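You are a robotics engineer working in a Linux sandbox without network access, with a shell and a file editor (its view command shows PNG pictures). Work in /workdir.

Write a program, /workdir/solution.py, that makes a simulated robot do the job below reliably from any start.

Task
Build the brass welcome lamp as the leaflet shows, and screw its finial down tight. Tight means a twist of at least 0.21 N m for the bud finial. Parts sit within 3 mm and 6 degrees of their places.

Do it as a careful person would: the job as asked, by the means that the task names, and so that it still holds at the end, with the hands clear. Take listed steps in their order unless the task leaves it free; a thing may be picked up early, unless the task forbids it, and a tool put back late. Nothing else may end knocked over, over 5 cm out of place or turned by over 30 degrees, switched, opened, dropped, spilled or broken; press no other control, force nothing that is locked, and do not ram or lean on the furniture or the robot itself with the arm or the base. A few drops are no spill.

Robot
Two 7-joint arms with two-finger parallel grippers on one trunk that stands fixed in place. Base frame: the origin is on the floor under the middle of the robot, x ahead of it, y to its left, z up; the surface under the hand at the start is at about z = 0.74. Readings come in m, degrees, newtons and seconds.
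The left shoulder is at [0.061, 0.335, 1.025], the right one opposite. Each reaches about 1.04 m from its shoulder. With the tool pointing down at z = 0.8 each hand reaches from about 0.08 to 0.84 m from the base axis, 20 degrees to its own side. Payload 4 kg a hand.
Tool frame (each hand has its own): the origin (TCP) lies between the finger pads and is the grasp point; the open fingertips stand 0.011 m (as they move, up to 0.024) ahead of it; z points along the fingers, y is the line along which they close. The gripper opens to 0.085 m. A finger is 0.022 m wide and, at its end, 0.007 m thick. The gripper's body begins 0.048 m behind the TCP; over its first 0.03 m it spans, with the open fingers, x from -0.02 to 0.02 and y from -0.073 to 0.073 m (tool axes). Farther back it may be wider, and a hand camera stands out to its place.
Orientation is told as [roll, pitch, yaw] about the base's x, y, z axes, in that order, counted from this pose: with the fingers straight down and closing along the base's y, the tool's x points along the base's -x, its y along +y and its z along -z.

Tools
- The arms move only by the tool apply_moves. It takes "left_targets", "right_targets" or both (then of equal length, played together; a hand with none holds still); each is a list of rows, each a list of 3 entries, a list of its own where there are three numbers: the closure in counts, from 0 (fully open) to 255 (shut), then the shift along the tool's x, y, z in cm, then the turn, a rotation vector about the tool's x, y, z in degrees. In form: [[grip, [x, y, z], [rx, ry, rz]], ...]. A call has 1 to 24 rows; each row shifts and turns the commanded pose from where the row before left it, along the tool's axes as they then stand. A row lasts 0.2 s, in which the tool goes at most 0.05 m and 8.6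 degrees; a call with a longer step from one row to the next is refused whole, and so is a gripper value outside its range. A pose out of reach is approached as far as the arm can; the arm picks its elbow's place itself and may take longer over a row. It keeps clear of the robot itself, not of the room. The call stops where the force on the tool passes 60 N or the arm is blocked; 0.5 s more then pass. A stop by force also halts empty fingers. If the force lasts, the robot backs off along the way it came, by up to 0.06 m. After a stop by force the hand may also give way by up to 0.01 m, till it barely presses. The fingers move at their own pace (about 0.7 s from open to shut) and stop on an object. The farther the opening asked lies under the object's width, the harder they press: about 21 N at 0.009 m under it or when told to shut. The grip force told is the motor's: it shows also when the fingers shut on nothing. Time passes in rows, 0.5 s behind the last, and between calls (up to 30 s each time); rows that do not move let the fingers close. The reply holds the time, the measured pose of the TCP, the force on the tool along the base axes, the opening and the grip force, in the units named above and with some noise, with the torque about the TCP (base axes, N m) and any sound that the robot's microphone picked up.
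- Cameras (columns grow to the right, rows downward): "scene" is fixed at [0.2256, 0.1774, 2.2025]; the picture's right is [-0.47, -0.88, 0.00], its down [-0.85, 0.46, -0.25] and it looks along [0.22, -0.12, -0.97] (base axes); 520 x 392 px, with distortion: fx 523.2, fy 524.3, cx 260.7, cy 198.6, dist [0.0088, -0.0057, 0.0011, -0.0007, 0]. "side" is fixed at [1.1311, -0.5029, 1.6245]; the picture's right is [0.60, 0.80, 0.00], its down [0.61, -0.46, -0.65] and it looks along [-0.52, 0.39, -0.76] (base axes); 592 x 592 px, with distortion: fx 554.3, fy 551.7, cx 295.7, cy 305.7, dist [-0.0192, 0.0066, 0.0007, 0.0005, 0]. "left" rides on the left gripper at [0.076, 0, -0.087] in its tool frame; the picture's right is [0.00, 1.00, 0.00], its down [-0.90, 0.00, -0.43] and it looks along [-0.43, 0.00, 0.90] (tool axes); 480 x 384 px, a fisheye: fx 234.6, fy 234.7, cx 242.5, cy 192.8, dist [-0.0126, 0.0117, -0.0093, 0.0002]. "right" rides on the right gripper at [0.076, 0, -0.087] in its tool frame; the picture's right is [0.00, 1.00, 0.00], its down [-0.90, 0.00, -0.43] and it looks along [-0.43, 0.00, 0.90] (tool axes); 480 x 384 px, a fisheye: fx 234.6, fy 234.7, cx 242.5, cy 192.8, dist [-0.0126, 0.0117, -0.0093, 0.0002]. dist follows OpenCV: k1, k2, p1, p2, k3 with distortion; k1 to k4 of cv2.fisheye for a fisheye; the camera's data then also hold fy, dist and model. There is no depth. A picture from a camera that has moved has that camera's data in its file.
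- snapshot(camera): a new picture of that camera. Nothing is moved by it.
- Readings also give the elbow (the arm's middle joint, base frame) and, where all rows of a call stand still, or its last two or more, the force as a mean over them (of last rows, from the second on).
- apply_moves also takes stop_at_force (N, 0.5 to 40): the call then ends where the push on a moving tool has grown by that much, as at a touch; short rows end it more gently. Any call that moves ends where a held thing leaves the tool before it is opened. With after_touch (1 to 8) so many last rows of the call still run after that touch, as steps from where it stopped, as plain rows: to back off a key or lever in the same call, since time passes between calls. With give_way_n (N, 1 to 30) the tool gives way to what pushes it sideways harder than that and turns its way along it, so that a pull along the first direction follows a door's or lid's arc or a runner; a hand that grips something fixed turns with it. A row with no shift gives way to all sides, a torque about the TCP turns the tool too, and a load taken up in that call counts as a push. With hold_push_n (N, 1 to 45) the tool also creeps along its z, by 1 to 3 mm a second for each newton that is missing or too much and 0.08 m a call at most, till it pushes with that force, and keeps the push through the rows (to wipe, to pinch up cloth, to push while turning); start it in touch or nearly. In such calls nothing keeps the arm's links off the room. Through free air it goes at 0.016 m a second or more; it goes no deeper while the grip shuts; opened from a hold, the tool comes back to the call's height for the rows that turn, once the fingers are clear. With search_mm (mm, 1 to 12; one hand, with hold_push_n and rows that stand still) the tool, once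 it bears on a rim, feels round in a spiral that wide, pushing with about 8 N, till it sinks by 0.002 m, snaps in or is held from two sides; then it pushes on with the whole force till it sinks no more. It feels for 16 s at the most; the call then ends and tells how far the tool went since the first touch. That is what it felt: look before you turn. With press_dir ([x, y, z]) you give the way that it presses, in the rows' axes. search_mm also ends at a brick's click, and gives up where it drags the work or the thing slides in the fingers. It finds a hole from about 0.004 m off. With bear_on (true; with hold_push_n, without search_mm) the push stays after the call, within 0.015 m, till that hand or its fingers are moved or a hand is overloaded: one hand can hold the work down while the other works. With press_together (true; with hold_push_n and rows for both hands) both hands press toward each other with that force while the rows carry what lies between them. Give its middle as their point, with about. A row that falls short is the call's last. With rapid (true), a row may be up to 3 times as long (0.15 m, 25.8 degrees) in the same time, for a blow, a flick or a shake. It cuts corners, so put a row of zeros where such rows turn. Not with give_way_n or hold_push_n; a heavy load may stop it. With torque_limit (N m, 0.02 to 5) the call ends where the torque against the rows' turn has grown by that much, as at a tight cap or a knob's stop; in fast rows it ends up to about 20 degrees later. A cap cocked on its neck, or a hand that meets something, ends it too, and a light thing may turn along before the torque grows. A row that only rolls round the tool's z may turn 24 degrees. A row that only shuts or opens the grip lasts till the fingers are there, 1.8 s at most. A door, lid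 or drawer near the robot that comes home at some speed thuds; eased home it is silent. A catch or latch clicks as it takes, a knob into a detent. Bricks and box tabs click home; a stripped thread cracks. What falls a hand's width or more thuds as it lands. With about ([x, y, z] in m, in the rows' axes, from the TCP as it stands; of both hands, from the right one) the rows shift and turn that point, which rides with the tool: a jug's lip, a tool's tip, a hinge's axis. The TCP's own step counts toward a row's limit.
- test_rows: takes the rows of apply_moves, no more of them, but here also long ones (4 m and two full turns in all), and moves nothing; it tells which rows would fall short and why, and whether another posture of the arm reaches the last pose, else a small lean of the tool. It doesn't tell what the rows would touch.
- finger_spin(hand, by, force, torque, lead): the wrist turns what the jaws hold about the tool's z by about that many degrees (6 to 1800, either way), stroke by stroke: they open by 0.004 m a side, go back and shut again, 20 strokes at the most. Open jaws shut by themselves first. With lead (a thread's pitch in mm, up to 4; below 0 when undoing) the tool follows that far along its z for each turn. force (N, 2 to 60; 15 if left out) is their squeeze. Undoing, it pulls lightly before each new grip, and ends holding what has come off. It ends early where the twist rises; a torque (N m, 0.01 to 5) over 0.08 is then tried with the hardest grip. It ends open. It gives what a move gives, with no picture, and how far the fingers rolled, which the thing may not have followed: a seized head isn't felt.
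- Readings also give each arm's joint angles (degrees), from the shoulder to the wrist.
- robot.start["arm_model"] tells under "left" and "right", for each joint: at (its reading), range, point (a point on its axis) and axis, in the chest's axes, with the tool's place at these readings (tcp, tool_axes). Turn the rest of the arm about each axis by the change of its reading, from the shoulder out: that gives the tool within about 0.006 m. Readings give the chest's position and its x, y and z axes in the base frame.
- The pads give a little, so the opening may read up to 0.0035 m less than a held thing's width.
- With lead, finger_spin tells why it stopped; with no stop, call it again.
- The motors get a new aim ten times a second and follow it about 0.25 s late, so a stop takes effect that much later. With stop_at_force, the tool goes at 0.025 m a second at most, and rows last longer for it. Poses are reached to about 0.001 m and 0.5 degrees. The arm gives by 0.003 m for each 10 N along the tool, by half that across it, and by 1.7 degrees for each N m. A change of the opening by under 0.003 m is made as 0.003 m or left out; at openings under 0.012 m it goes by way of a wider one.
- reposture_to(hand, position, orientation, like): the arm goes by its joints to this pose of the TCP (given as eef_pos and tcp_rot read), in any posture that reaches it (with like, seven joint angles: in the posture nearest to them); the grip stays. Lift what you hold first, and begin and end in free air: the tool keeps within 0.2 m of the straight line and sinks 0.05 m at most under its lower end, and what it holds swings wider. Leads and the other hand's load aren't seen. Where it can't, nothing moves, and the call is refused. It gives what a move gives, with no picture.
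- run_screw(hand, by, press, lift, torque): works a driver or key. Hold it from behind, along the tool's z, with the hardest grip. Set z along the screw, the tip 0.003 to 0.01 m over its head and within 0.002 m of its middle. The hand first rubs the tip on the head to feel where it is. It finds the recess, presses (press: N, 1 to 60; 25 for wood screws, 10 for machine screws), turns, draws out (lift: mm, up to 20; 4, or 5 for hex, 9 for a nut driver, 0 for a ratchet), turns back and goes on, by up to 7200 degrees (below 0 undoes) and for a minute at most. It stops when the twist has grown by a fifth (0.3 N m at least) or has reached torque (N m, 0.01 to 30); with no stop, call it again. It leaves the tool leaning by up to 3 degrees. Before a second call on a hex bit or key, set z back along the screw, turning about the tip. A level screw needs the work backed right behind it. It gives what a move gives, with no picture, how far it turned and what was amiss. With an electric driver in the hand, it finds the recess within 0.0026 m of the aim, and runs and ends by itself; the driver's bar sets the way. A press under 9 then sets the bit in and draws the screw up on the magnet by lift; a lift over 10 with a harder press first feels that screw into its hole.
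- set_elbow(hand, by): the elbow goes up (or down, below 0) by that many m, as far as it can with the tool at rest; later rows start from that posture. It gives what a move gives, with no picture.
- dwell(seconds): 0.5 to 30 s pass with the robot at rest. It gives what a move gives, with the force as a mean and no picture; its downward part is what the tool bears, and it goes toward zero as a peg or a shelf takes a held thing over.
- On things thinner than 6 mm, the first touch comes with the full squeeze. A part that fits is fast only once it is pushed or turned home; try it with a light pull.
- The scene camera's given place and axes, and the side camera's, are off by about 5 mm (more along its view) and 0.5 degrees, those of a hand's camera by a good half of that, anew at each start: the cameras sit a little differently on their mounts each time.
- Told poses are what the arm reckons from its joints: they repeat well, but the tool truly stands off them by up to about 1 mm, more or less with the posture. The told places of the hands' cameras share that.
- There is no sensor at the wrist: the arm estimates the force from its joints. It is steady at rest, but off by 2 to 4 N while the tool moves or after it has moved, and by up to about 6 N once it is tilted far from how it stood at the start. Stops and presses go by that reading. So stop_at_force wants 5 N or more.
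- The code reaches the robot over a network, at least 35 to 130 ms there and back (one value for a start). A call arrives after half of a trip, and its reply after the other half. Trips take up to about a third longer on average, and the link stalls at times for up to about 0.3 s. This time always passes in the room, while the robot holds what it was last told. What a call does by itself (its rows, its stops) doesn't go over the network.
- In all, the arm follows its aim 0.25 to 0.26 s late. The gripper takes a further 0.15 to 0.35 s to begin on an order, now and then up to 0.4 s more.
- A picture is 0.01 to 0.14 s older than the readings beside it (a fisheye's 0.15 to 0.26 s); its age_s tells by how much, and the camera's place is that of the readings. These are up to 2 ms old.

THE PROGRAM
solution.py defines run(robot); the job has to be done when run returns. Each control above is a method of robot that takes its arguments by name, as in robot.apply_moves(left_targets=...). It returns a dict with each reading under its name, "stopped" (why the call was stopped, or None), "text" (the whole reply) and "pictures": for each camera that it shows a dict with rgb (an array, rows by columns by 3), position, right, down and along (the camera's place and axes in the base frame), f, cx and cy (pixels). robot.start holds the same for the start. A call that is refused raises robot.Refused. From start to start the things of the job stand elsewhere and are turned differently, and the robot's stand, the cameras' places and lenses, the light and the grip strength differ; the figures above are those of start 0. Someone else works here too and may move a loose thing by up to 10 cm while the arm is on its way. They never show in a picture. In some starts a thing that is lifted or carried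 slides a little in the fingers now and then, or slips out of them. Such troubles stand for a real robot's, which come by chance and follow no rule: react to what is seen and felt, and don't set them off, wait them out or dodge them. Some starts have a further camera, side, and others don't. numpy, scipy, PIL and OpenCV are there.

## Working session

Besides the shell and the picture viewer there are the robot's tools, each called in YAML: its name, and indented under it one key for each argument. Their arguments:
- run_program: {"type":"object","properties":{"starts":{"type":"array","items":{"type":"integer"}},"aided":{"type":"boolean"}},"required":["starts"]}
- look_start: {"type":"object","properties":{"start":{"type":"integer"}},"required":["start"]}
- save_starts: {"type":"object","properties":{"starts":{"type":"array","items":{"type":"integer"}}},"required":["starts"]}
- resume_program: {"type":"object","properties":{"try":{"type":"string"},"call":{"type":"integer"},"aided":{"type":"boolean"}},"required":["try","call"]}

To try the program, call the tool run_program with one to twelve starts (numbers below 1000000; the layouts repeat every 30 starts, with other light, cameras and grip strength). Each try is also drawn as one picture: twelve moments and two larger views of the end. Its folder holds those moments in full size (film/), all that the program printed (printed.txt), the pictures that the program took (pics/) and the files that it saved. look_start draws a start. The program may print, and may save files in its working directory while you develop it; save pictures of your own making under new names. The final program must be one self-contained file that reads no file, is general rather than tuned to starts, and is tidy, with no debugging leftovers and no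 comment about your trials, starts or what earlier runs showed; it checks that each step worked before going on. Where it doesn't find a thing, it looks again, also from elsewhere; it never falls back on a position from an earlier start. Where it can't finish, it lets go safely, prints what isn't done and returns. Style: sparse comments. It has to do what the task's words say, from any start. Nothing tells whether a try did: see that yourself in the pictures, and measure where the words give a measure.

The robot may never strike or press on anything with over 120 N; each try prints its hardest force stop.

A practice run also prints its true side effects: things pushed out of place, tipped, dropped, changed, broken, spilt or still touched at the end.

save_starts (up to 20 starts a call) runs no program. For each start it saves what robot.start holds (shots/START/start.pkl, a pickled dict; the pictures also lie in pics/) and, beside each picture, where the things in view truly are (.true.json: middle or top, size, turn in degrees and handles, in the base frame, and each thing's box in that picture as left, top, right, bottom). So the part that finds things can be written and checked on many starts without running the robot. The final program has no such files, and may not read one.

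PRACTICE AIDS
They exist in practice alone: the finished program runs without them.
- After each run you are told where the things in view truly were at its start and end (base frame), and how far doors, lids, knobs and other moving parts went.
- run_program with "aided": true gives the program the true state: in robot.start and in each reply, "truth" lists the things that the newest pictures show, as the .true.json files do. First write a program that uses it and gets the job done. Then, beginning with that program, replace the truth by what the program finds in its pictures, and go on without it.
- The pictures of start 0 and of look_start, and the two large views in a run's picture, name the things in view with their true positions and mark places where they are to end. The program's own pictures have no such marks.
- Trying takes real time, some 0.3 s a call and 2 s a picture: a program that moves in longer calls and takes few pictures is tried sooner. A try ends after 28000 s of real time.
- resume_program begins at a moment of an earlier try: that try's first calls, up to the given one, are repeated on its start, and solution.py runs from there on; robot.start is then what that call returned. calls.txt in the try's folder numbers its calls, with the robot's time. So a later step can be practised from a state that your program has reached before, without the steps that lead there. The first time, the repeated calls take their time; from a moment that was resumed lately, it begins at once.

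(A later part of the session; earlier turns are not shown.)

```bash
cd /workdir && sed -n 1,340p src/g_job.py
```

```text
# ---------------------------------------------------------------- the lamp

Seat = collections.namedtuple('Seat', 'base poses entry keep')
STEPS = [BELL, LARGE_DISH, BALL, HUB, *[ARM] * 6, CAP, SPOOL, SMALL_DISH, FINIAL, *[CUP] * 6]
LEVEL = {BELL: FOOT_DECK, LARGE_DISH: 63, BALL: 81, HUB: 121, CAP: 147, SPOOL: 160, SMALL_DISH: 204, FINIAL: 224}
IN_SLOT = shift(SLOT_AT, 0, HUB_DECK - TENON_DEPTH)
ON_PAD = shift(PEG_AT, 0, PAD_TOP)
PECKS = [(-0.2, 0), (-1.1, 0), (0.8, 0), (0, 1), (0, -1), (-2, 0), (1.8, 0), (-1.2, 1), (-1.2, -1), (1, 1), (1, -1)]
REACH = 625.0
SURVEY_LEVEL = 1045.0
TRIES = 20
TIGHT = 0.21

UPRIGHT = np.array([20, 20, 0.3, 0.01, 0.01, 30])
SEATED = np.array([2, 2, 1, 1.5, 1.5, 5])
GRIPPED = np.array([0.6, 1.2, 0.6, 1.0, 1.5, 1.5])
SLIPPED = np.array([6, 1.5, 6, 3, 15, 3])
IN_AIR = np.array([3, 3, 3, 2, 2, 2])


def lamp_before(foot, shape):
    """The lamp that stands in the way when that shape's turn comes, with arms wherever they might be."""
    steps = STEPS[:len(STEPS) - STEPS[::-1].index(shape) - 1]
    things = [foot] + [Thing(step, above(foot.pose, LEVEL[step])) for step in LEVEL if step in steps]
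    for spin in SPINS[::2]:
        arm = above(foot.pose, LEVEL[HUB]) @ spin @ IN_SLOT
        things += [Thing(step, pose) for step, pose in ((ARM, arm), (CUP, arm @ ON_PAD)) if step in steps]
    return things


def on_table(shape, poses):
    return Seat(None, [alike for pose in poses for alike in rolled(shape, pose)], 0, None)


def gap_to_lane(points, start, end):
    way = end - start
    share = np.clip((points - start) @ way / (way @ way + 1e-9), 0, 1)
    return length(points - start - share[..., None] * way)


def outline_of(thing):
    return carry(thing.pose, thing.shape.skin)[:, :2]


def has_moved(thing, pose, distance, angle):
    step = step_between(pose, thing.pose, thing.shape.centre)
    return length(step[:3]) > distance or length(step[3:]) > angle


def lies_flat(part, goal):
    error = step_between(goal, part.pose, part.shape.centre)
    return error[2] < 2.2 and length(error[3:5]) < 4


def sits_well(part, goal):
    return lies_flat(part, goal) and (part.shape is not SMALL_DISH or not has_moved(part, goal, math.inf, 2.5))


class Job:
    def __init__(self, robot):
        self.robot = robot
        self.hands = [Hand(robot, 'left'), Hand(robot, 'right')]
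        self.furniture, self.loose, self.lamp = [], [], []
        self.table = self.site = self.pending = None
        self.surveys, self.boldness = 0, 0.0
        self.unsure, self.prepared, self.tight = True, False, False

    def things(self, *but):
        return [thing for thing in self.furniture + self.loose + self.lamp if thing not in but]

    def on_lamp(self, shape):
        return [thing for thing in self.lamp if thing.shape is shape]

    def other(self, hand):
        return self.hands[hand is self.hands[0]]

    # ------------------------------------------------------------ getting about

    def surroundings(self, hand):
        return Obstacles(self.things() + [self.other(hand).as_thing()])

    def travel(self, hand, goal):
        poses = route(hand, goal, self.surroundings(hand))
        if poses is None:
            raise Setback(f'no free way for the {hand.name} hand')
        hand.follow(poses)

    def park(self, hand):
        if length(hand.pose[:3, 3] - hand.home[:3, 3]) > 15:
            self.travel(hand, hand.home)
            hand.straighten()

    def wake(self):
        for hand in self.hands:
            hand.send(between(hand.pose, above(hand.pose, max(1090 - hand.pose[2, 3], 0))))
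        for hand in sorted(self.hands, key=lambda hand: -hand.pose[1, 3] * hand.side):
            hand.send(between(hand.pose, shift(hand.home[:3, 3] - hand.pose[:3, 3]) @ hand.pose))
            hand.straighten()

    def look_around(self, hand, offsets, targets=None):
        """Pictures from places beside the hand's own, as far as they are free, drawn back till the targets show."""
        start, obstacles, views = hand.pose, self.surroundings(hand), []
        margin = min(obstacles.clearance(hand, start, hand.opening, hand.held) - 1, 6)
        aside = unit(start[:3, 1] * [1, 1, 0])
        for offset in offsets:
            places = [shift(aside * offset * share + np.cross(aside, Z) * back) @ start
                      for share in (1.0, 0.5, 0.0) for back in range(0, 80, 12)]
            if targets is not None:
                places.sort(key=lambda place: -hand.view(None, place).sees(targets, 4.0).sum())
            ways = (between(hand.pose, place, 12.0) for place in places)
            hand.follow(next((poses for poses in ways if obstacles.allow(hand, poses, margin)), [hand.pose]))
            views.append(hand.look())
        return views

    # ------------------------------------------------------------ knowing where things are

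    def survey(self):
        views, self.surveys = [], self.surveys + 1
        stagger = (0, 35, -35)[(self.surveys - 1) % 3]
        for hand in self.hands:
            self.park(self.other(hand))
            hand.set_opening(FULL_OPENING)
            lanes = np.array([530, 380, 230, 80]) + stagger
            for x, yaw, ys in ((480, 90, lanes), (600, 270, lanes[::-1])):
                for y in ys:
                    self.travel(hand, shift(x, y * hand.side, SURVEY_LEVEL) @ turn(Z, yaw * hand.side) @ DOWN)
                    views.append(hand.look())
        first = self.table is None
        if first:
            for hand in self.hands:
                hand.camera.balance([view.rgb for view in views if view.camera is hand.camera])
            calibrate(views, [], (14, 10, 6, 3, 2, 1.5))
        *self.table, self.furniture = find_furniture(views)
        if len(self.lamp) == 1 and not self.pending:
            self.lamp = []
        if self.lamp:
            self.find_lamp(views)
        wanted = {shape: count - len(self.on_lamp(shape)) for shape, count in KIT.items()}
        parts = find_parts(views, *self.table, self.furniture, {s: n for s, n in wanted.items() if n}, self.lamp)
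        if self.pending and sum(part.shape is self.pending.shape for part in parts) < wanted[self.pending.shape]:
            if fit(self.pending, best_views(self.pending, views, 6), self.lamp) > 0.3:
                self.lamp.append(self.pending)
                wanted[self.pending.shape] -= 1
                self.pending = None
        else:
            self.pending = None
        if first:
            calibrate(views, [part for part in parts if part.score > 0.6], (2.5, 1.5, 1.5))
        self.lamp += [Thing(FOOT, shift(*part.pose[:2, 3], TABLE), UPRIGHT) for part in parts if part.shape is FOOT]
        self.loose = [part for part in parts if part.shape is not FOOT]
        note('survey', [(p.shape.name, *p.centre.round().astype(int).tolist(), round(p.score, 2).item(), round(tilt_of(p.pose @ DOWN))) for p in parts], [step_between(h.camera.told, h.camera.pose, np.zeros(3)) for h in self.hands], self.table, [(f.shape.name, f.pose[:2, 3], round(heading(f.pose[:3, 0]))) for f in self.furniture])  #DEV
        if len(parts) < sum(wanted.values()) and (self.surveys % 3 or not self.lamp):
            raise Setback('not all parts were seen')

    def widest(self):
        return (self.on_lamp(LARGE_DISH) or self.lamp)[0]

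    def shift_lamp(self, way):
        for thing in self.lamp + [self.pending] * bool(self.pending):
            thing.pose = shift(way[0], way[1], 0) @ thing.pose

    def find_lamp(self, views):
        """Looks for the half built lamp all round the place where it stood."""
        widest = self.widest()
        near = best_views(widest, views, 5)
        ways = sorted(lattice((-110, -110, 0), (110, 110, 0), 12.0)[::2], key=length)
        trials = []
        for way in [np.zeros(3), *ways]:
            trial = Thing(widest.shape, shift(way) @ widest.pose, UPRIGHT)
            trials.append((fit(trial, near, coarse=(6, 3), fine=()), trial))
            if trials[-1][0] > 0.5:
                break
        self.shift_lamp(max(trials, key=lambda entry: entry[0])[1].centre - widest.centre)

    def measure(self, thing, views, least, others=None, **options):
        """Fits the thing to the views; where they don't show it, it isn't where it was."""
        before = thing.pose
        others = self.things() if others is None else others
        others = [other for other in others if length(other.centre - thing.centre) < other.shape.radius + 150]
        score = fit(thing, views, others, **options)
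        note_fit(sys._getframe(1).f_code.co_name, thing, views, others, score, before)  #DEV
        if score < least:
            thing.pose = before
            raise Setback(f'the {thing.shape.name} is not where it was expected')
        return score

    def confirm(self, part, views, others, **options):
        """Measures a loose part, which the newest picture must still show."""
        self.measure(part, views, 0.3, others, **options)
        if agreement([Edges(part, views[-1], others)], 0.8) < 0.27:
            raise Setback(f'the {part.shape.name} has moved')

    def check_hold(self, hand, views):
        """Finds how the part sits in the fingers; its distance from the camera is kept unless it has clearly slid."""
        views, held = [view.in_tool_frame() for view in views], hand.held
        held.firm = 3.5 * unit(held.centre - hand.camera.pose[:3, 3])
        slid = Thing(held.shape, held.pose, SLIPPED, 0.6 * unit(np.cross(Y, hand.pose[2, :3])))
        gain = self.measure(slid, views, 0, [], coarse=(9, 6, 4, 3)) - self.measure(held, views, 0, [])
        if gain > 0.1:
            note('SLID', gain, step_between(held.pose, slid.pose, held.shape.centre))  #DEV
            held.pose = slid.pose
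        self.measure(held, views, 0.3, [])

    # ------------------------------------------------------------ taking and leaving

    def taking(self, part, slack=0.0):
        return Passage(self.things(part), [part], HOVER, 3.0 - self.boldness, slack)

    def leaving(self, seat, *but, slack=0.0):
        if seat.base is None:
            return Passage(self.things(*but), [], HOVER, 5.0, slack)
        return Passage(self.things(*but, *self.lamp), self.lamp, seat.entry + 14, 5.0, slack)

    def goals(self, seat):
        """The poses that a part may take in the seat, straight under those at which it enters."""
        base = np.eye(4) if seat.base is None else seat.base.pose
        return [above(base @ pose @ shift(seat.entry * Z), -seat.entry) for pose in seat.poses]

    def grasp(self, plan):
        """Shuts the hand on the part; False if the plan turns out not to suit the way the part lies."""
        hand, part, grip, way = plan
        other = self.other(hand)
        others = self.things() + [other.as_thing()] * bool(other.held)
        if not other.held:
            self.park(other)
        self.travel(hand, shift(way * HOVER) @ part.pose @ grip.pose)
        hand.set_opening(grip.opening)
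        views = self.look_around(hand, (20, -20))
        self.confirm(part, views, others, coarse=(8, 5, 3, 3))
        tool = part.pose @ grip.pose
        if self.taking(part, 0.8).tightness(hand, tool, way, grip.width, grip.opening) == math.inf:
            return False
        hand.settle(shift(way * HOVER) @ tool, 1.0)
        hand.grip, hand.way_out = grip, hand.pose
        if hand.feel(shift(way * 7) @ tool, 8, 5.0) or hand.feel(shift(way * 1.5) @ tool, 6, 1.5):
            raise Setback(f'the fingers met something on the way to the {part.shape.name}')
        self.confirm(part, views + [hand.look()], others)
        hand.settle(part.pose @ grip.pose, 0.7)
        hand.set_opening(grip.width - 12)
        if not -5 < hand.opening - grip.width < 2.5:
            raise Setback(f'the fingers did not shut on the {part.shape.name}')
        return True

    def pick(self, plan):
        hand, part, grip, way = plan
        if not self.grasp(plan):
            return False
        self.loose.remove(part)
        hand.held = Thing(part.shape, inverse(hand.pose) @ part.pose, GRIPPED)
        hand.back_out()
        self.check_hold(hand, [hand.look()])
        return True

    def pose_in(self, seat, hand):
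        """The number of the seat's pose that suits the way the part is held, or None."""
        leaving = self.leaving(seat, slack=2.0)
        tools = [goal @ inverse(hand.held.pose) for goal in self.goals(seat)]
        return cheapest((abs(heading(hand.pose[:3, 1] @ tool[:3, 1::-1])) / 400, number,
                         [(leaving, hand, tool, Z, *hand.grip[1:3])]) for number, tool in enumerate(tools))[1]

    def bring(self, hand, seat):
        """Carries the held part over the seat, and tells which of the seat's poses it is to take."""
        number = self.pose_in(seat, hand)
        if number is None:
            raise Setback(f'the {hand.held.shape.name} cannot be set down as it is held')
        self.travel(hand, above(self.goals(seat)[number] @ inverse(hand.held.pose), self.leaving(seat).distance))
        return number

    def put_down(self, hand, seat):
        shape, pose = hand.held.shape, self.goals(seat)[self.bring(hand, seat)]
        part = Thing(shape, pose, RESTING if pose[2, 2] > shape.rests[0][2, 2] - 0.01 else LYING)
        self.check_hold(hand, [hand.look()])
        tool = part.pose @ inverse(hand.held.pose)
        hand.move(above(tool, HOVER))
        hand.way_out = hand.pose
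        if hand.feel(above(tool, 5), 8, 5.0):
            raise Setback('the place is not free')
        hand.feel(above(tool, -1.5), 5, 1.0)
        hand.let_go()
        hand.back_out()
        self.loose.append(part)
        self.measure(part, [hand.look()], 0.3, coarse=(6, 4, 3))

    def get_rid(self, hand):
        """Sets the held part down in a roomy place, as upright as it can be."""
        part = Thing(hand.held.shape, hand.pose @ hand.held.pose)
        for rest, spot in itertools.product(part.shape.rests, self.spots(part)):
            seat = on_table(part.shape, [spot @ spin @ rest for spin in SPINS[::2]])
            if self.pose_in(seat, hand) is not None:
                return self.put_down(hand, seat)
        raise Setback(f'there is no place for the {part.shape.name}')

    def lay_down(self, hand):
        """Lowers whatever the fingers hold till it touches the table, and lets go."""
        part = Thing(hand.held.shape, hand.pose @ hand.held.pose)
        for spot in self.spots(part):
            poses = route(hand, shift(spot[:3, 3] + 110 * Z - part.centre) @ hand.pose, self.surroundings(hand))
            if poses:
                hand.follow(poses)
                hand.way_out = hand.pose
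                hand.feel(above(hand.pose, -table_clearance(hand.pose, hand.opening)), 6, 4.0)
                hand.let_go()
                hand.back_out()
                return
        raise Setback(f'there is no way to set the {part.shape.name} down')

    def spots(self, part):
        """Roomy places on the table within easy reach, clear of the lamp and of the foot's way to its site."""
        low, high = self.table
        size = part.shape.radius
        places = lattice(low + size + 25, high - size - 25, 20.0)
        room = cKDTree(np.concatenate([outline_of(thing) for thing in self.things(part)])).query(places)[0] - size
        reach = np.min([length(places - hand.shoulder[:2]) for hand in self.hands], 0)
        cost = 3 * (1 - np.minimum(room, 70) / 70) + ((reach - 480) / 150) ** 4 + length(places - part.centre[:2]) / 500
        free = (room > 12) & (length(places - self.site) > 165 + size)
        free &= gap_to_lane(places, self.lamp[0].pose[:2, 3], self.site) > 85 + size
        chosen = []
        for place in places[free][np.argsort(cost[free])]:
            if all(length(place - other) > 45 for other in chosen):
                chosen.append(place)
        return [shift(*place, TABLE) for place in chosen[:60]]

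    def can_take(self, part):
        """Whether a hand will get at the part, with a grip that can stand it upright, when its turn comes."""
        lamp = lamp_before(Thing(FOOT, shift(*self.site, TABLE)), part.shape)
        gone = [other for other in self.loose if STEPS.index(other.shape) < STEPS.index(part.shape)]
        taking = Passage(self.things(part, *self.lamp, *gone) + lamp, [part], HOVER, 3.5)
        grips = upright_grips(part.shape)
        return cheapest(ways_to_take(self.hands, part, grips + TENON_GRIPS * (part.shape is ARM), taking))[0] < 5

    def set_aside(self, part, *tests):
        """Moves the part, as upright as it can be, to a place where it passes the first test possible; False if none."""
        here = part.pose
        if part.shape is ARM and here[2, 2] < 0.7 and self.hand_over(part):
            return True

        def passes(test, pose):
            part.pose = pose
            passed = has_moved(part, here, 40, 360) or abs(pose[2, 2] - here[2, 2]) > 0.3 or test is tests[0]
```

```bash
cd /workdir && sed -n 340,680p src/g_job.py; cat src/z_devlog.py; cat build.py
```

```text
            passed = has_moved(part, here, 40, 360) or abs(pose[2, 2] - here[2, 2]) > 0.3 or test is tests[0]
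            passed = passed and test(part)
            part.pose = here
            return passed

        takes = [take for take in ways_to_take(self.hands, part, all_grips(part.shape), self.taking(part)) if cheapest([take])[1]]
        leaving = self.leaving(on_table(part.shape, []), part)
        for rest, test in itertools.product(part.shape.rests, tests):
            suited = [take for take in takes if can_rest(part.shape, rest, take[1].grip)]
            for spot in self.spots(part)[:30] if suited else []:
                poses = [spot @ spin @ rest for spin in SPINS[::2]]
                if cheapest(ways_to_carry(suited, on_table(part.shape, poses).poses, leaving))[1] is None:
                    continue
                if abs(rest[2, 2]) > 0.99:
                    seat = on_table(part.shape, poses if passes(test, poses[0]) else [])
                else:
                    seat = on_table(part.shape, [pose for pose in poses if passes(test, pose)])
                _, plan = cheapest(ways_to_carry(suited, seat.poses, leaving))
                if plan:
                    note('SET ASIDE', part.shape.name, part.centre, 'to', seat.poses[0][:2, 3], plan.hand.name, plan.grip[1:], test.__name__, 'tilt', round(tilt_of(here @ DOWN)), round(tilt_of(rest @ DOWN)))  #DEV
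                    if self.pick(plan):
                        self.put_down(plan.hand, seat)
                    return True
        return False

    def unblock(self, parts):
        """Moves one of these parts to a better place, or else a neighbour that hems it in."""
        for tests in ((self.can_add, self.can_take), (self.can_add, bool)):
            if any(self.set_aside(part, *tests) for part in parts):
                return

        def gap(other):
            return min(length(other.centre - part.centre) for part in parts) - other.shape.radius

        def out_of_the_way(other):
            return gap(other) > 130 and self.can_take(other)

        neighbours = sorted((other for other in self.loose if other not in parts and gap(other) < 70), key=gap)
        if not any(self.set_aside(other, out_of_the_way) for other in neighbours):
            note('BOLDER', self.boldness)  #DEV
            self.boldness = (self.boldness + 1.5) % 6
            if not self.boldness:
                raise Setback(f'the {parts[0].shape.name} lies where neither hand can take it')

    def hand_over(self, part):
        """Stands up an arm that lies on its side: one hand lifts it by the tenon, the other takes it from there."""
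        _, plan = cheapest(ways_to_take(self.hands, part, TENON_GRIPS, self.taking(part)))
        if plan is None:
            return False
        giver, taker = plan.hand, self.other(plan.hand)
        meeting = Passage(self.things(part), [], HOVER, 13.0)
        _, choice = cheapest(ways_to_meet(giver, plan.grip, taker, all_grips(ARM), meeting))
        note('HAND OVER', part.centre, giver.name, choice and (choice[0][:3, 3], choice[1]))  #DEV
        if choice is None:
            return False
        pose, grip = choice
        if not self.pick(plan):
            return True
        self.travel(giver, pose @ plan.grip.pose)
        self.check_hold(giver, [giver.look()])
        part = Thing(ARM, giver.pose @ giver.held.pose, IN_AIR)
        if not self.grasp(Plan(taker, part, grip, -(part.pose @ grip.pose)[:3, 2])):
            raise Setback('the other hand cannot take the arm')
        taker.held, taker.way_out = Thing(ARM, inverse(taker.pose) @ part.pose, GRIPPED), None
        giver.way_out = giver.pose @ shift(-HOVER * Z)
        giver.let_go()
        giver.back_out()
        self.park(giver)
        self.check_hold(taker, [taker.look()])
        self.get_rid(taker)
        return True

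    # ------------------------------------------------------------ making room

    def choose_site(self):
        """The place within both hands' reach to which the foot is most easily slid."""
        here = self.lamp[0].pose[:2, 3]
        fixed = [outline_of(thing) for thing in self.furniture]
        loose = [(outline_of(part), part.shape) for part in self.loose]
        least, best = math.inf, here
        for site in [here, *lattice((self.table[0][0] + 85, -180), (620, 180), 15.0)]:
            reach = [length(site - hand.shoulder[:2]) for hand in self.hands]
            if max(reach) > REACH + 12 * (site is here) or min(reach) < 440:
                continue
            gaps = [min(gap_to_lane(points, here, site).min() - 78, length(points - site).min() - 95) for points in fixed]
            cost = length(site - here) / 150 + (site is not here) + max(-min(gaps, default=0), 0) * (0.05 if site is here else 1)
            for points, shape in loose:
                if site is not here and gap_to_lane(points, here, site).min() < 76:
                    cost += 1
                elif length(points - site).min() < (125 if shape in STEPS[4:] else 90):
                    cost += 0.6
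            if cost < least:
                least, best = cost, site
        return best

    def site_foot(self):
        foot = self.lamp[0]
        here, self.site = foot.pose[:2, 3], self.choose_site()
        note('SITE', here, self.site)  #DEV
        if length(self.site - here) < 1:
            return True
        blocking = [part for part in self.loose if gap_to_lane(outline_of(part), here, self.site).min() < 76]
        if any(self.set_aside(part, self.can_take) for part in blocking):
            return False
        way = shift(*(self.site - here), 0)
        around = Obstacles(self.things(foot))
        there = Passage(self.things(foot), [Thing(FOOT, way @ foot.pose)], HOVER, 5.0)
        options = [(cost, plan, passages + [(there, plan.hand, way @ foot.pose @ plan.grip.pose, plan.way, *plan.grip[1:3])])
                   for cost, plan, passages in ways_to_take(self.hands, foot, GRIPS[FOOT], self.taking(foot))
                   for tool in [foot.pose @ plan.grip.pose]
                   if plan.way is not Z and around.allow(plan.hand, between(tool, way @ tool), 4)]
        _, plan = cheapest(options)
        if plan is None:
            raise Setback('the foot cannot be slid')
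        if self.grasp(plan):
            hand, start = plan.hand, plan.hand.pose
            hand.feel(shift(*(self.site - foot.pose[:2, 3]), 0) @ start, 35, 5.0)
            self.shift_lamp(hand.pose[:3, 3] - start[:3, 3])
            hand.way_out = shift(plan.way * HOVER) @ hand.pose
            hand.let_go()
            hand.back_out()
            self.measure(foot, self.look_around(hand, (20, -20)), 0.3, coarse=(10, 6, 4, 3))
        return False

    def make_room(self):
        """Moves away the parts that the growing lamp would shut in."""
        return not any(not self.can_take(part) and self.set_aside(part, self.can_take) for part in list(self.loose))

    # ------------------------------------------------------------ assembling

    def free_seats(self, shape):
        foot = self.lamp[0]
        if shape is ARM:
            seats = [Seat(self.on_lamp(HUB)[0], [spin @ IN_SLOT], TENON_DEPTH, None) for spin in SPINS[::4]]
        elif shape is CUP:
            seats = [Seat(arm, [ON_PAD @ spin for spin in SPINS], ARM.high[2] - PAD_TOP, None) for arm in self.on_lamp(ARM)]
        else:
            spins = SPINS
            if shape is SMALL_DISH:
                spins = [turn(Z, heading(self.on_lamp(HUB)[0].pose[:3, 0])) @ spin for spin in SPINS[2::4]]
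            seats = [Seat(foot, [above(spin, LEVEL[shape]) for spin in spins], ROD_TOP - LEVEL[shape],
                          lambda points: points[:, 2] > max(LEVEL[shape] + 2, 160))]
        return [seat for seat in seats
                if all(length(carry(seat.base.pose, seat.poses[0][:3, 3]) - part.pose[:3, 3]) > 12 for part in self.on_lamp(shape))]

    def best_plan(self, parts):
        """The cheapest way found to bring one of these like parts to a free seat: its cost, plan and seat."""
        best = math.inf, None, None
        for seat, part in itertools.product(self.free_seats(parts[0].shape), parts):
            takes = ways_to_take(self.hands, part, GRIPS[part.shape], self.taking(part))
            cost, plan = cheapest(ways_to_carry(takes, self.goals(seat), self.leaving(seat, part)))
            if cost < best[0]:
                best = cost, plan, seat
            if cost < 0.7:
                break
        return best

    def can_add(self, part):
        return self.best_plan([part])[0] < 3.5

    def aim(self, hand, seat):
        """Measures the seat and the held part in the same pictures."""
        mouth = carry(seat.base.pose @ seat.poses[0], [seat.entry * Z, max(seat.entry - 25, 0) * Z])
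        views = self.look_around(hand, (45, -45, 0), mouth)
        widest = self.widest()
        trial = Thing(widest.shape, widest.pose, UPRIGHT)
        self.measure(trial, views, 0.15, self.things(widest), coarse=(8, 5, 3), fine=())
        if has_moved(trial, widest.pose, 2.0, 90):
            self.shift_lamp(trial.centre - widest.centre)
        before = seat.base.pose
        self.measure(seat.base, views, 0.25, keep=seat.keep, fine=(4, 2.5, 1.5, 1.5))
        if seat.base.shape is HUB:
            for arm in self.on_lamp(ARM):
                arm.pose = seat.base.pose @ inverse(before) @ arm.pose
        self.check_hold(hand, views)

    def insert(self, hand, tool, entry):
        """Lowers the held part into its seat, trying places close by while it lands on the rim."""
        ahead = unit(hand.pose[:3, 0] * [1, 1, 0])
        for a, b in PECKS:
            mouth = shift(a * ahead + b * np.cross(Z, ahead) + entry * Z) @ tool
            hand.come_down(mouth)
            hand.feel(above(hand.pose, -10.5), 5, 0.7)
            note('peck', a, b, 'off line', hand.pose[:3, 3] - mouth[:3, 3])  #DEV
            depth = mouth[2, 3] - hand.pose[2, 3]
            if (hand.held.shape is FINIAL and depth > 2.5) or (depth > 4 and hand.press_down(tool[2, 3])):
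                return
            hand.move(above(hand.pose, mouth[2, 3] + 8 - hand.pose[2, 3]), 4.0)
        raise Setback(f'the {hand.held.shape.name} does not go in')

    def screw_down(self, hand, seated):
        """Turns the finial till the twist stops it, following it no lower than its seat."""
        hand.held = None
        for _ in range(8):
            if hand.spin(540, 1.2 * TIGHT):
                return
            hand.move(above(hand.pose, max(seated - hand.pose[2, 3], 0)))
        raise Setback('the finial turns without coming tight')

    def tighten(self):
        finial = self.on_lamp(FINIAL)[0]
        _, plan = cheapest(ways_to_take(self.hands, finial, GRIPS[FINIAL], self.taking(finial)))
        if plan is None or not self.grasp(plan):
            raise Setback('neither hand gets at the finial')
        hand = plan.hand
        self.screw_down(hand, hand.pose[2, 3] - (finial.pose[2, 3] - TABLE - LEVEL[FINIAL]))
        hand.spin(40, 2 * TIGHT)
        tight = hand.spin(20, 1.3 * TIGHT)
        views = self.withdraw(hand)
        self.measure(finial, views, 0.25)
        note('TIGHT', tight, finial.pose[2, 3] - TABLE - LEVEL[FINIAL])  #DEV
        self.tight = tight and finial.pose[2, 3] - TABLE - LEVEL[FINIAL] < 2.5

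    def withdraw(self, hand):
        """Lets go and rises from the lamp, with two looks at it."""
        hand.let_go()
        hand.way_out = above(hand.pose, hand.way_out[2, 3] - hand.pose[2, 3])
        hand.move(above(hand.pose, 40), 8.0)
        views = [hand.look()]
        hand.back_out()
        return views + [hand.look()]

    def reseat(self, hand, grip, part, goal):
        """Takes hold of a part that sits badly, and turns it about its own axis or else presses it into its place."""
        tool, hand.grip, hand.way_out = part.pose @ grip.pose, grip, hand.pose
        hand.move(above(tool, hand.pose[2, 3] - tool[2, 3]))
        if hand.feel(above(tool, 3), 6, 3.0):
            return
        hand.settle(tool)
        hand.set_opening(grip.width - 12)
        hand.held = Thing(part.shape, inverse(grip.pose), GRIPPED)
        if lies_flat(part, goal):
            hand.move(shift(part.pose[:3, 3] - goal[:3, 3]) @ goal @ inverse(part.pose) @ hand.pose, 2.0)
        else:
            hand.move(above(goal @ grip.pose, max(part.pose[2, 3] - goal[2, 3], 0) + 1.5), 2.0)
            hand.press_down((goal @ grip.pose)[2, 3])

    def add(self, shape):
        parts = [part for part in self.loose if part.shape is shape]
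        if not parts:
            raise Setback(f'no {shape.name} is in sight')
        cost, plan, seat = self.best_plan(parts)
        if plan is None:
            return self.unblock(parts)
        hand = plan.hand
        note('ADD', shape.name, plan.part.centre, hand.name, np.array(plan.grip[1:]), 'cost %.2f' % cost, 'way', plan.way)  #DEV
        if not self.pick(plan):
            return
        number = self.bring(hand, seat)
        self.aim(hand, seat)
        part = self.pending = Thing(shape, self.goals(seat)[number], SEATED)
        grip = plan.grip._replace(pose=inverse(hand.held.pose))
        tool = part.pose @ grip.pose
        hand.way_out = above(tool, max(seat.entry + 14, 60))
        self.insert(hand, tool, seat.entry)
        if shape is FINIAL:
            self.screw_down(hand, tool[2, 3])
        views = self.withdraw(hand)
        if shape is HUB:
            self.find_slots(part, views)
        goal = part.pose
        self.measure(part, views, 0.25, fine=(4, 2.5, 1.5, 1.5))
        note('PLACED', shape.name, step_between(goal, part.pose, shape.centre))  #DEV
        for _ in range(4 if shape is SMALL_DISH else 2):
            if shape is not FINIAL and not sits_well(part, goal):
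                self.reseat(hand, grip, part, goal)
                self.measure(part, self.withdraw(hand), 0.25, fine=(4, 2.5, 1.5, 1.5))
                note('RESEATED', shape.name, step_between(goal, part.pose, shape.centre))  #DEV
        self.lamp.append(part)
        self.pending, self.boldness = None, 0.0

    def find_slots(self, hub, views):
        trials = [Thing(HUB, hub.pose @ turn(Z, angle), SEATED) for angle in range(0, 60, 4)]
        hub.pose = max(trials, key=lambda trial: fit(trial, views, self.things(hub), fine=(2.5, 1.5))).pose

    # ------------------------------------------------------------ the whole job

    def free_hands(self):
        """Backs both hands out of where they are, and sets down what they hold."""
        for hand in sorted(self.hands, key=lambda hand: bool(hand.held)):
            if hand.grip and not hand.held:
                hand.let_go()
            hand.back_out()
            if not hand.held and self.other(hand).held:
                self.park(hand)
        for hand in self.hands:
            try:
                if hand.held:
                    self.check_hold(hand, [hand.look()])
                    self.get_rid(hand)
            except Setback:
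                hand.back_out()
                if hand.held:
                    self.lay_down(hand)

    def advance(self):
        """Does the next thing that the job needs."""
        if self.unsure:
            self.free_hands()
            self.survey()
            self.unsure = False
        elif len(self.lamp) == 1 and not self.prepared:
            self.prepared = self.site_foot() and self.make_room()
        elif self.on_lamp(FINIAL) and not self.tight:
            self.tighten()
        else:
            self.add(STEPS[len(self.lamp) - 1])

    def build(self):
        if self.table is None: self.wake()  #DEV
        #FINAL self.wake()
        tries = 0
        while len(self.lamp) <= len(STEPS):
            built = len(self.lamp)
            note_state(self, 'survey' if self.unsure else STEPS[len(self.lamp) - 1].name)  #DEV
            try:
                self.advance()
            except Setback as trouble:
                note('SETBACK', trouble)  #DEV
                self.unsure, self.prepared = True, False
                CALLS[1] += 1  #DEV
                if CALLS[1] > MAX_SETBACKS: raise SystemExit  #DEV
            tries = 0 if len(self.lamp) > built else tries + 1
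            if tries > TRIES:
                raise Setback('too many tries')
        for hand in self.hands:
            self.park(hand)


def run(robot):
    job = Job(robot)
    try:
        job.build()
    except (Setback, SystemExit) as trouble:
        print('Not done:', trouble, len(job.lamp))
    finally:  #DEV
        note_save(job)  #DEV
#DEVFILE
import pickle, time, sys, resource
LOG = open('log.txt', 'w')
VIEWS, FITS = {}, []
np.set_printoptions(precision=1, suppress=True, linewidth=200)
def note(*a):
    print(*a, file=LOG); LOG.flush()
CALLS = [0, 0]
MAX_SETBACKS = 6
Camera.size = np.array([480, 384])
def note_call(hand, control, arguments):
    CALLS[0] += 1
    r = hand.readings; rows = arguments.get(hand.name + '_targets', [])
    opts = {k: v for k, v in arguments.items() if k not in ('hand', 'camera', hand.name + '_targets', 'position', 'orientation', 'like')}
    q = np.array(hand.reading('joint angles')) * [-hand.side, 1, hand.side, 1, hand.side, 1, hand.side]; mine = hand.posture(hand.pose)
    extra = ' | '.join(l for l in r['text'].split('\n') if l.strip() and not l.startswith(('left', 'right', 'chest', 'time', 'truth', 'stopped in row')) and 'centre' not in l)[:700] if control not in ('snapshot',) else ''
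    stopped = (r['stopped'] or '').replace('the force on the tool changed by as much as was asked', 'TOUCH').split('; the commanded')[0].replace('stopped in ', '')
    dq = '' if mine is None or np.abs(q - mine).max() < 12 else 'q %s %s' % (q.round().astype(int), mine.round().astype(int))
    note(' .%d' % CALLS[0], hand.name[0], control[:4], len(rows), opts or '', 't%.0f' % r['time'], hand.pose[:3, 3], 'F', np.array(hand.reading('ft_force')), 'w%.1f' % hand.opening, 'M', np.array(hand.reading('moment')).round(2).tolist(), dq, stopped, extra)
def note_view(view):
    view.number = CALLS[0]
    VIEWS[view.number] = dict(rgb=cv2.imencode('.png', view.rgb)[1], camera=view.camera, tool=view.tool, opening=2 * view.fingers.lows[0, 1], held=view.held and (view.held.shape.name, view.held.pose))
def note_fit(tag, thing, views, others, score, before, keep=None):
    d = step_between(before, thing.pose, np.zeros(3))
    note('fit', len(FITS), tag, getattr(thing.shape, 'name', ''), 'score %.2f' % score, 'at', thing.pose[:3, 3], 'moved', d, 'doubt', getattr(thing, 'doubt', np.zeros(6))[:3].round(2).tolist())
    FITS.append(dict(tag=tag, shape=thing.shape.name, pose=thing.pose, before=before, spread=thing.spread, score=score, local=bool(np.allclose(views[0].tool, np.eye(4))), views=[v.number for v in views], others=[(o.shape.name, o.pose) for o in others if hasattr(o.shape, 'name')]))
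def note_save(job):
    V = {n: dict(v, camera=None, hand=[h.name for h in job.hands if h.camera is v['camera']][0]) for n, v in VIEWS.items()}
    pickle.dump(dict(views=V, fits=FITS, cameras={h.name: vars(h.camera) for h in job.hands}), open('dump.pkl', 'wb'))
    pickle.dump(STATES, open('states.pkl', 'wb'))
STATES = {}
SHAPES = {s.name: s for s in (*KIT, RACK, LEAFLET)}
def note_state(job, step):
    pack = lambda things: [(t.shape.name, t.pose, t.spread) for t in things]
    note('STEP', step, 'call', CALLS[0], 'cpu %.0f' % time.process_time(), 'clock %.0f' % (time.time() - T0), 'MB', resource.getrusage(0).ru_maxrss // 1024)
    if step == 'survey': note_save(job)
    STATES[CALLS[0]] = copy.deepcopy(dict(step=step, pending=job.pending and pack([job.pending])[0], things={k: pack(getattr(job, k)) for k in ('furniture', 'loose', 'lamp')},
        rest={k: v for k, v in vars(job).items() if k not in ('furniture', 'loose', 'lamp', 'robot', 'hands', 'pending')},
        hands=[dict({k: v for k, v in vars(h).items() if k not in ('robot', 'camera', 'readings', 'held', 'grip')}, camera=vars(h.camera), held=h.held and pack([h.held])[0], grip=h.grip and tuple(h.grip)) for h in job.hands]))
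T0 = time.time()
def restore(robot, state, call):
    job = Job.__new__(Job); job.robot = robot; job.unsure, job.prepared, job.tight, job.boldness = False, True, False, 0.0; vars(job).update(state['rest']); job.pending = state.get('pending') and Thing(SHAPES[state['pending'][0]], *state['pending'][1:]); job.hands = []; CALLS[0] = call
    for k, things in state['things'].items(): setattr(job, k, [Thing(SHAPES[n], p, s) for n, p, s in things])
    for h in state['hands']:
        hand = Hand.__new__(Hand); vars(hand).update(h); hand.robot, hand.readings = robot, robot.start
        hand.held = h['held'] and Thing(SHAPES[h['held'][0]], *h['held'][1:]); hand.grip = h.get('grip') and Grip(*h['grip']); hand.way_out = h.get('way_out')
        hand.camera = Camera.__new__(Camera); vars(hand.camera).update(h['camera']); job.hands.append(hand)
    readings = robot.dwell(seconds=0.5); CALLS[0] += 1
    for hand in job.hands: hand.readings = readings
    return job
import glob,sys,re
final='final' in sys.argv
out=''
for f in sorted(glob.glob('/workdir/src/*.py')):
    s=open(f).read()
    if final:
        if s.startswith('#DEVFILE'): continue
        s=''.join(l.replace('#FINAL ','') for l in s.splitlines(True) if '#DEV' not in l)
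    out+=s+('' if s.endswith('\n\n') else '\n')
for extra in sys.argv[1:]:
    if extra.endswith('.py'): out+=open(extra).read()
if 'resume' in sys.argv:
    import pickle,base64,zlib
    run,call=sys.argv[sys.argv.index('resume')+1:][:2]; call=int(call)
    st=pickle.load(open(f'/workdir/runs/{run}/states.pkl','rb'))[call]
    out=out.replace('    job = Job(robot)\n','    job = restore(robot, STATE, %d)\n'%call)
    out+='\nimport base64, zlib\nSTATE = pickle.loads(zlib.decompress(base64.b64decode(%r)))\n'%base64.b64encode(zlib.compress(pickle.dumps(st)))
out=re.sub(r'\n{4,}','\n\n\n',out).rstrip()+'\n'
open('/workdir/solution.py','w').write(out); compile(out,'solution.py','exec'); print(len(out.splitlines()),'lines')
```

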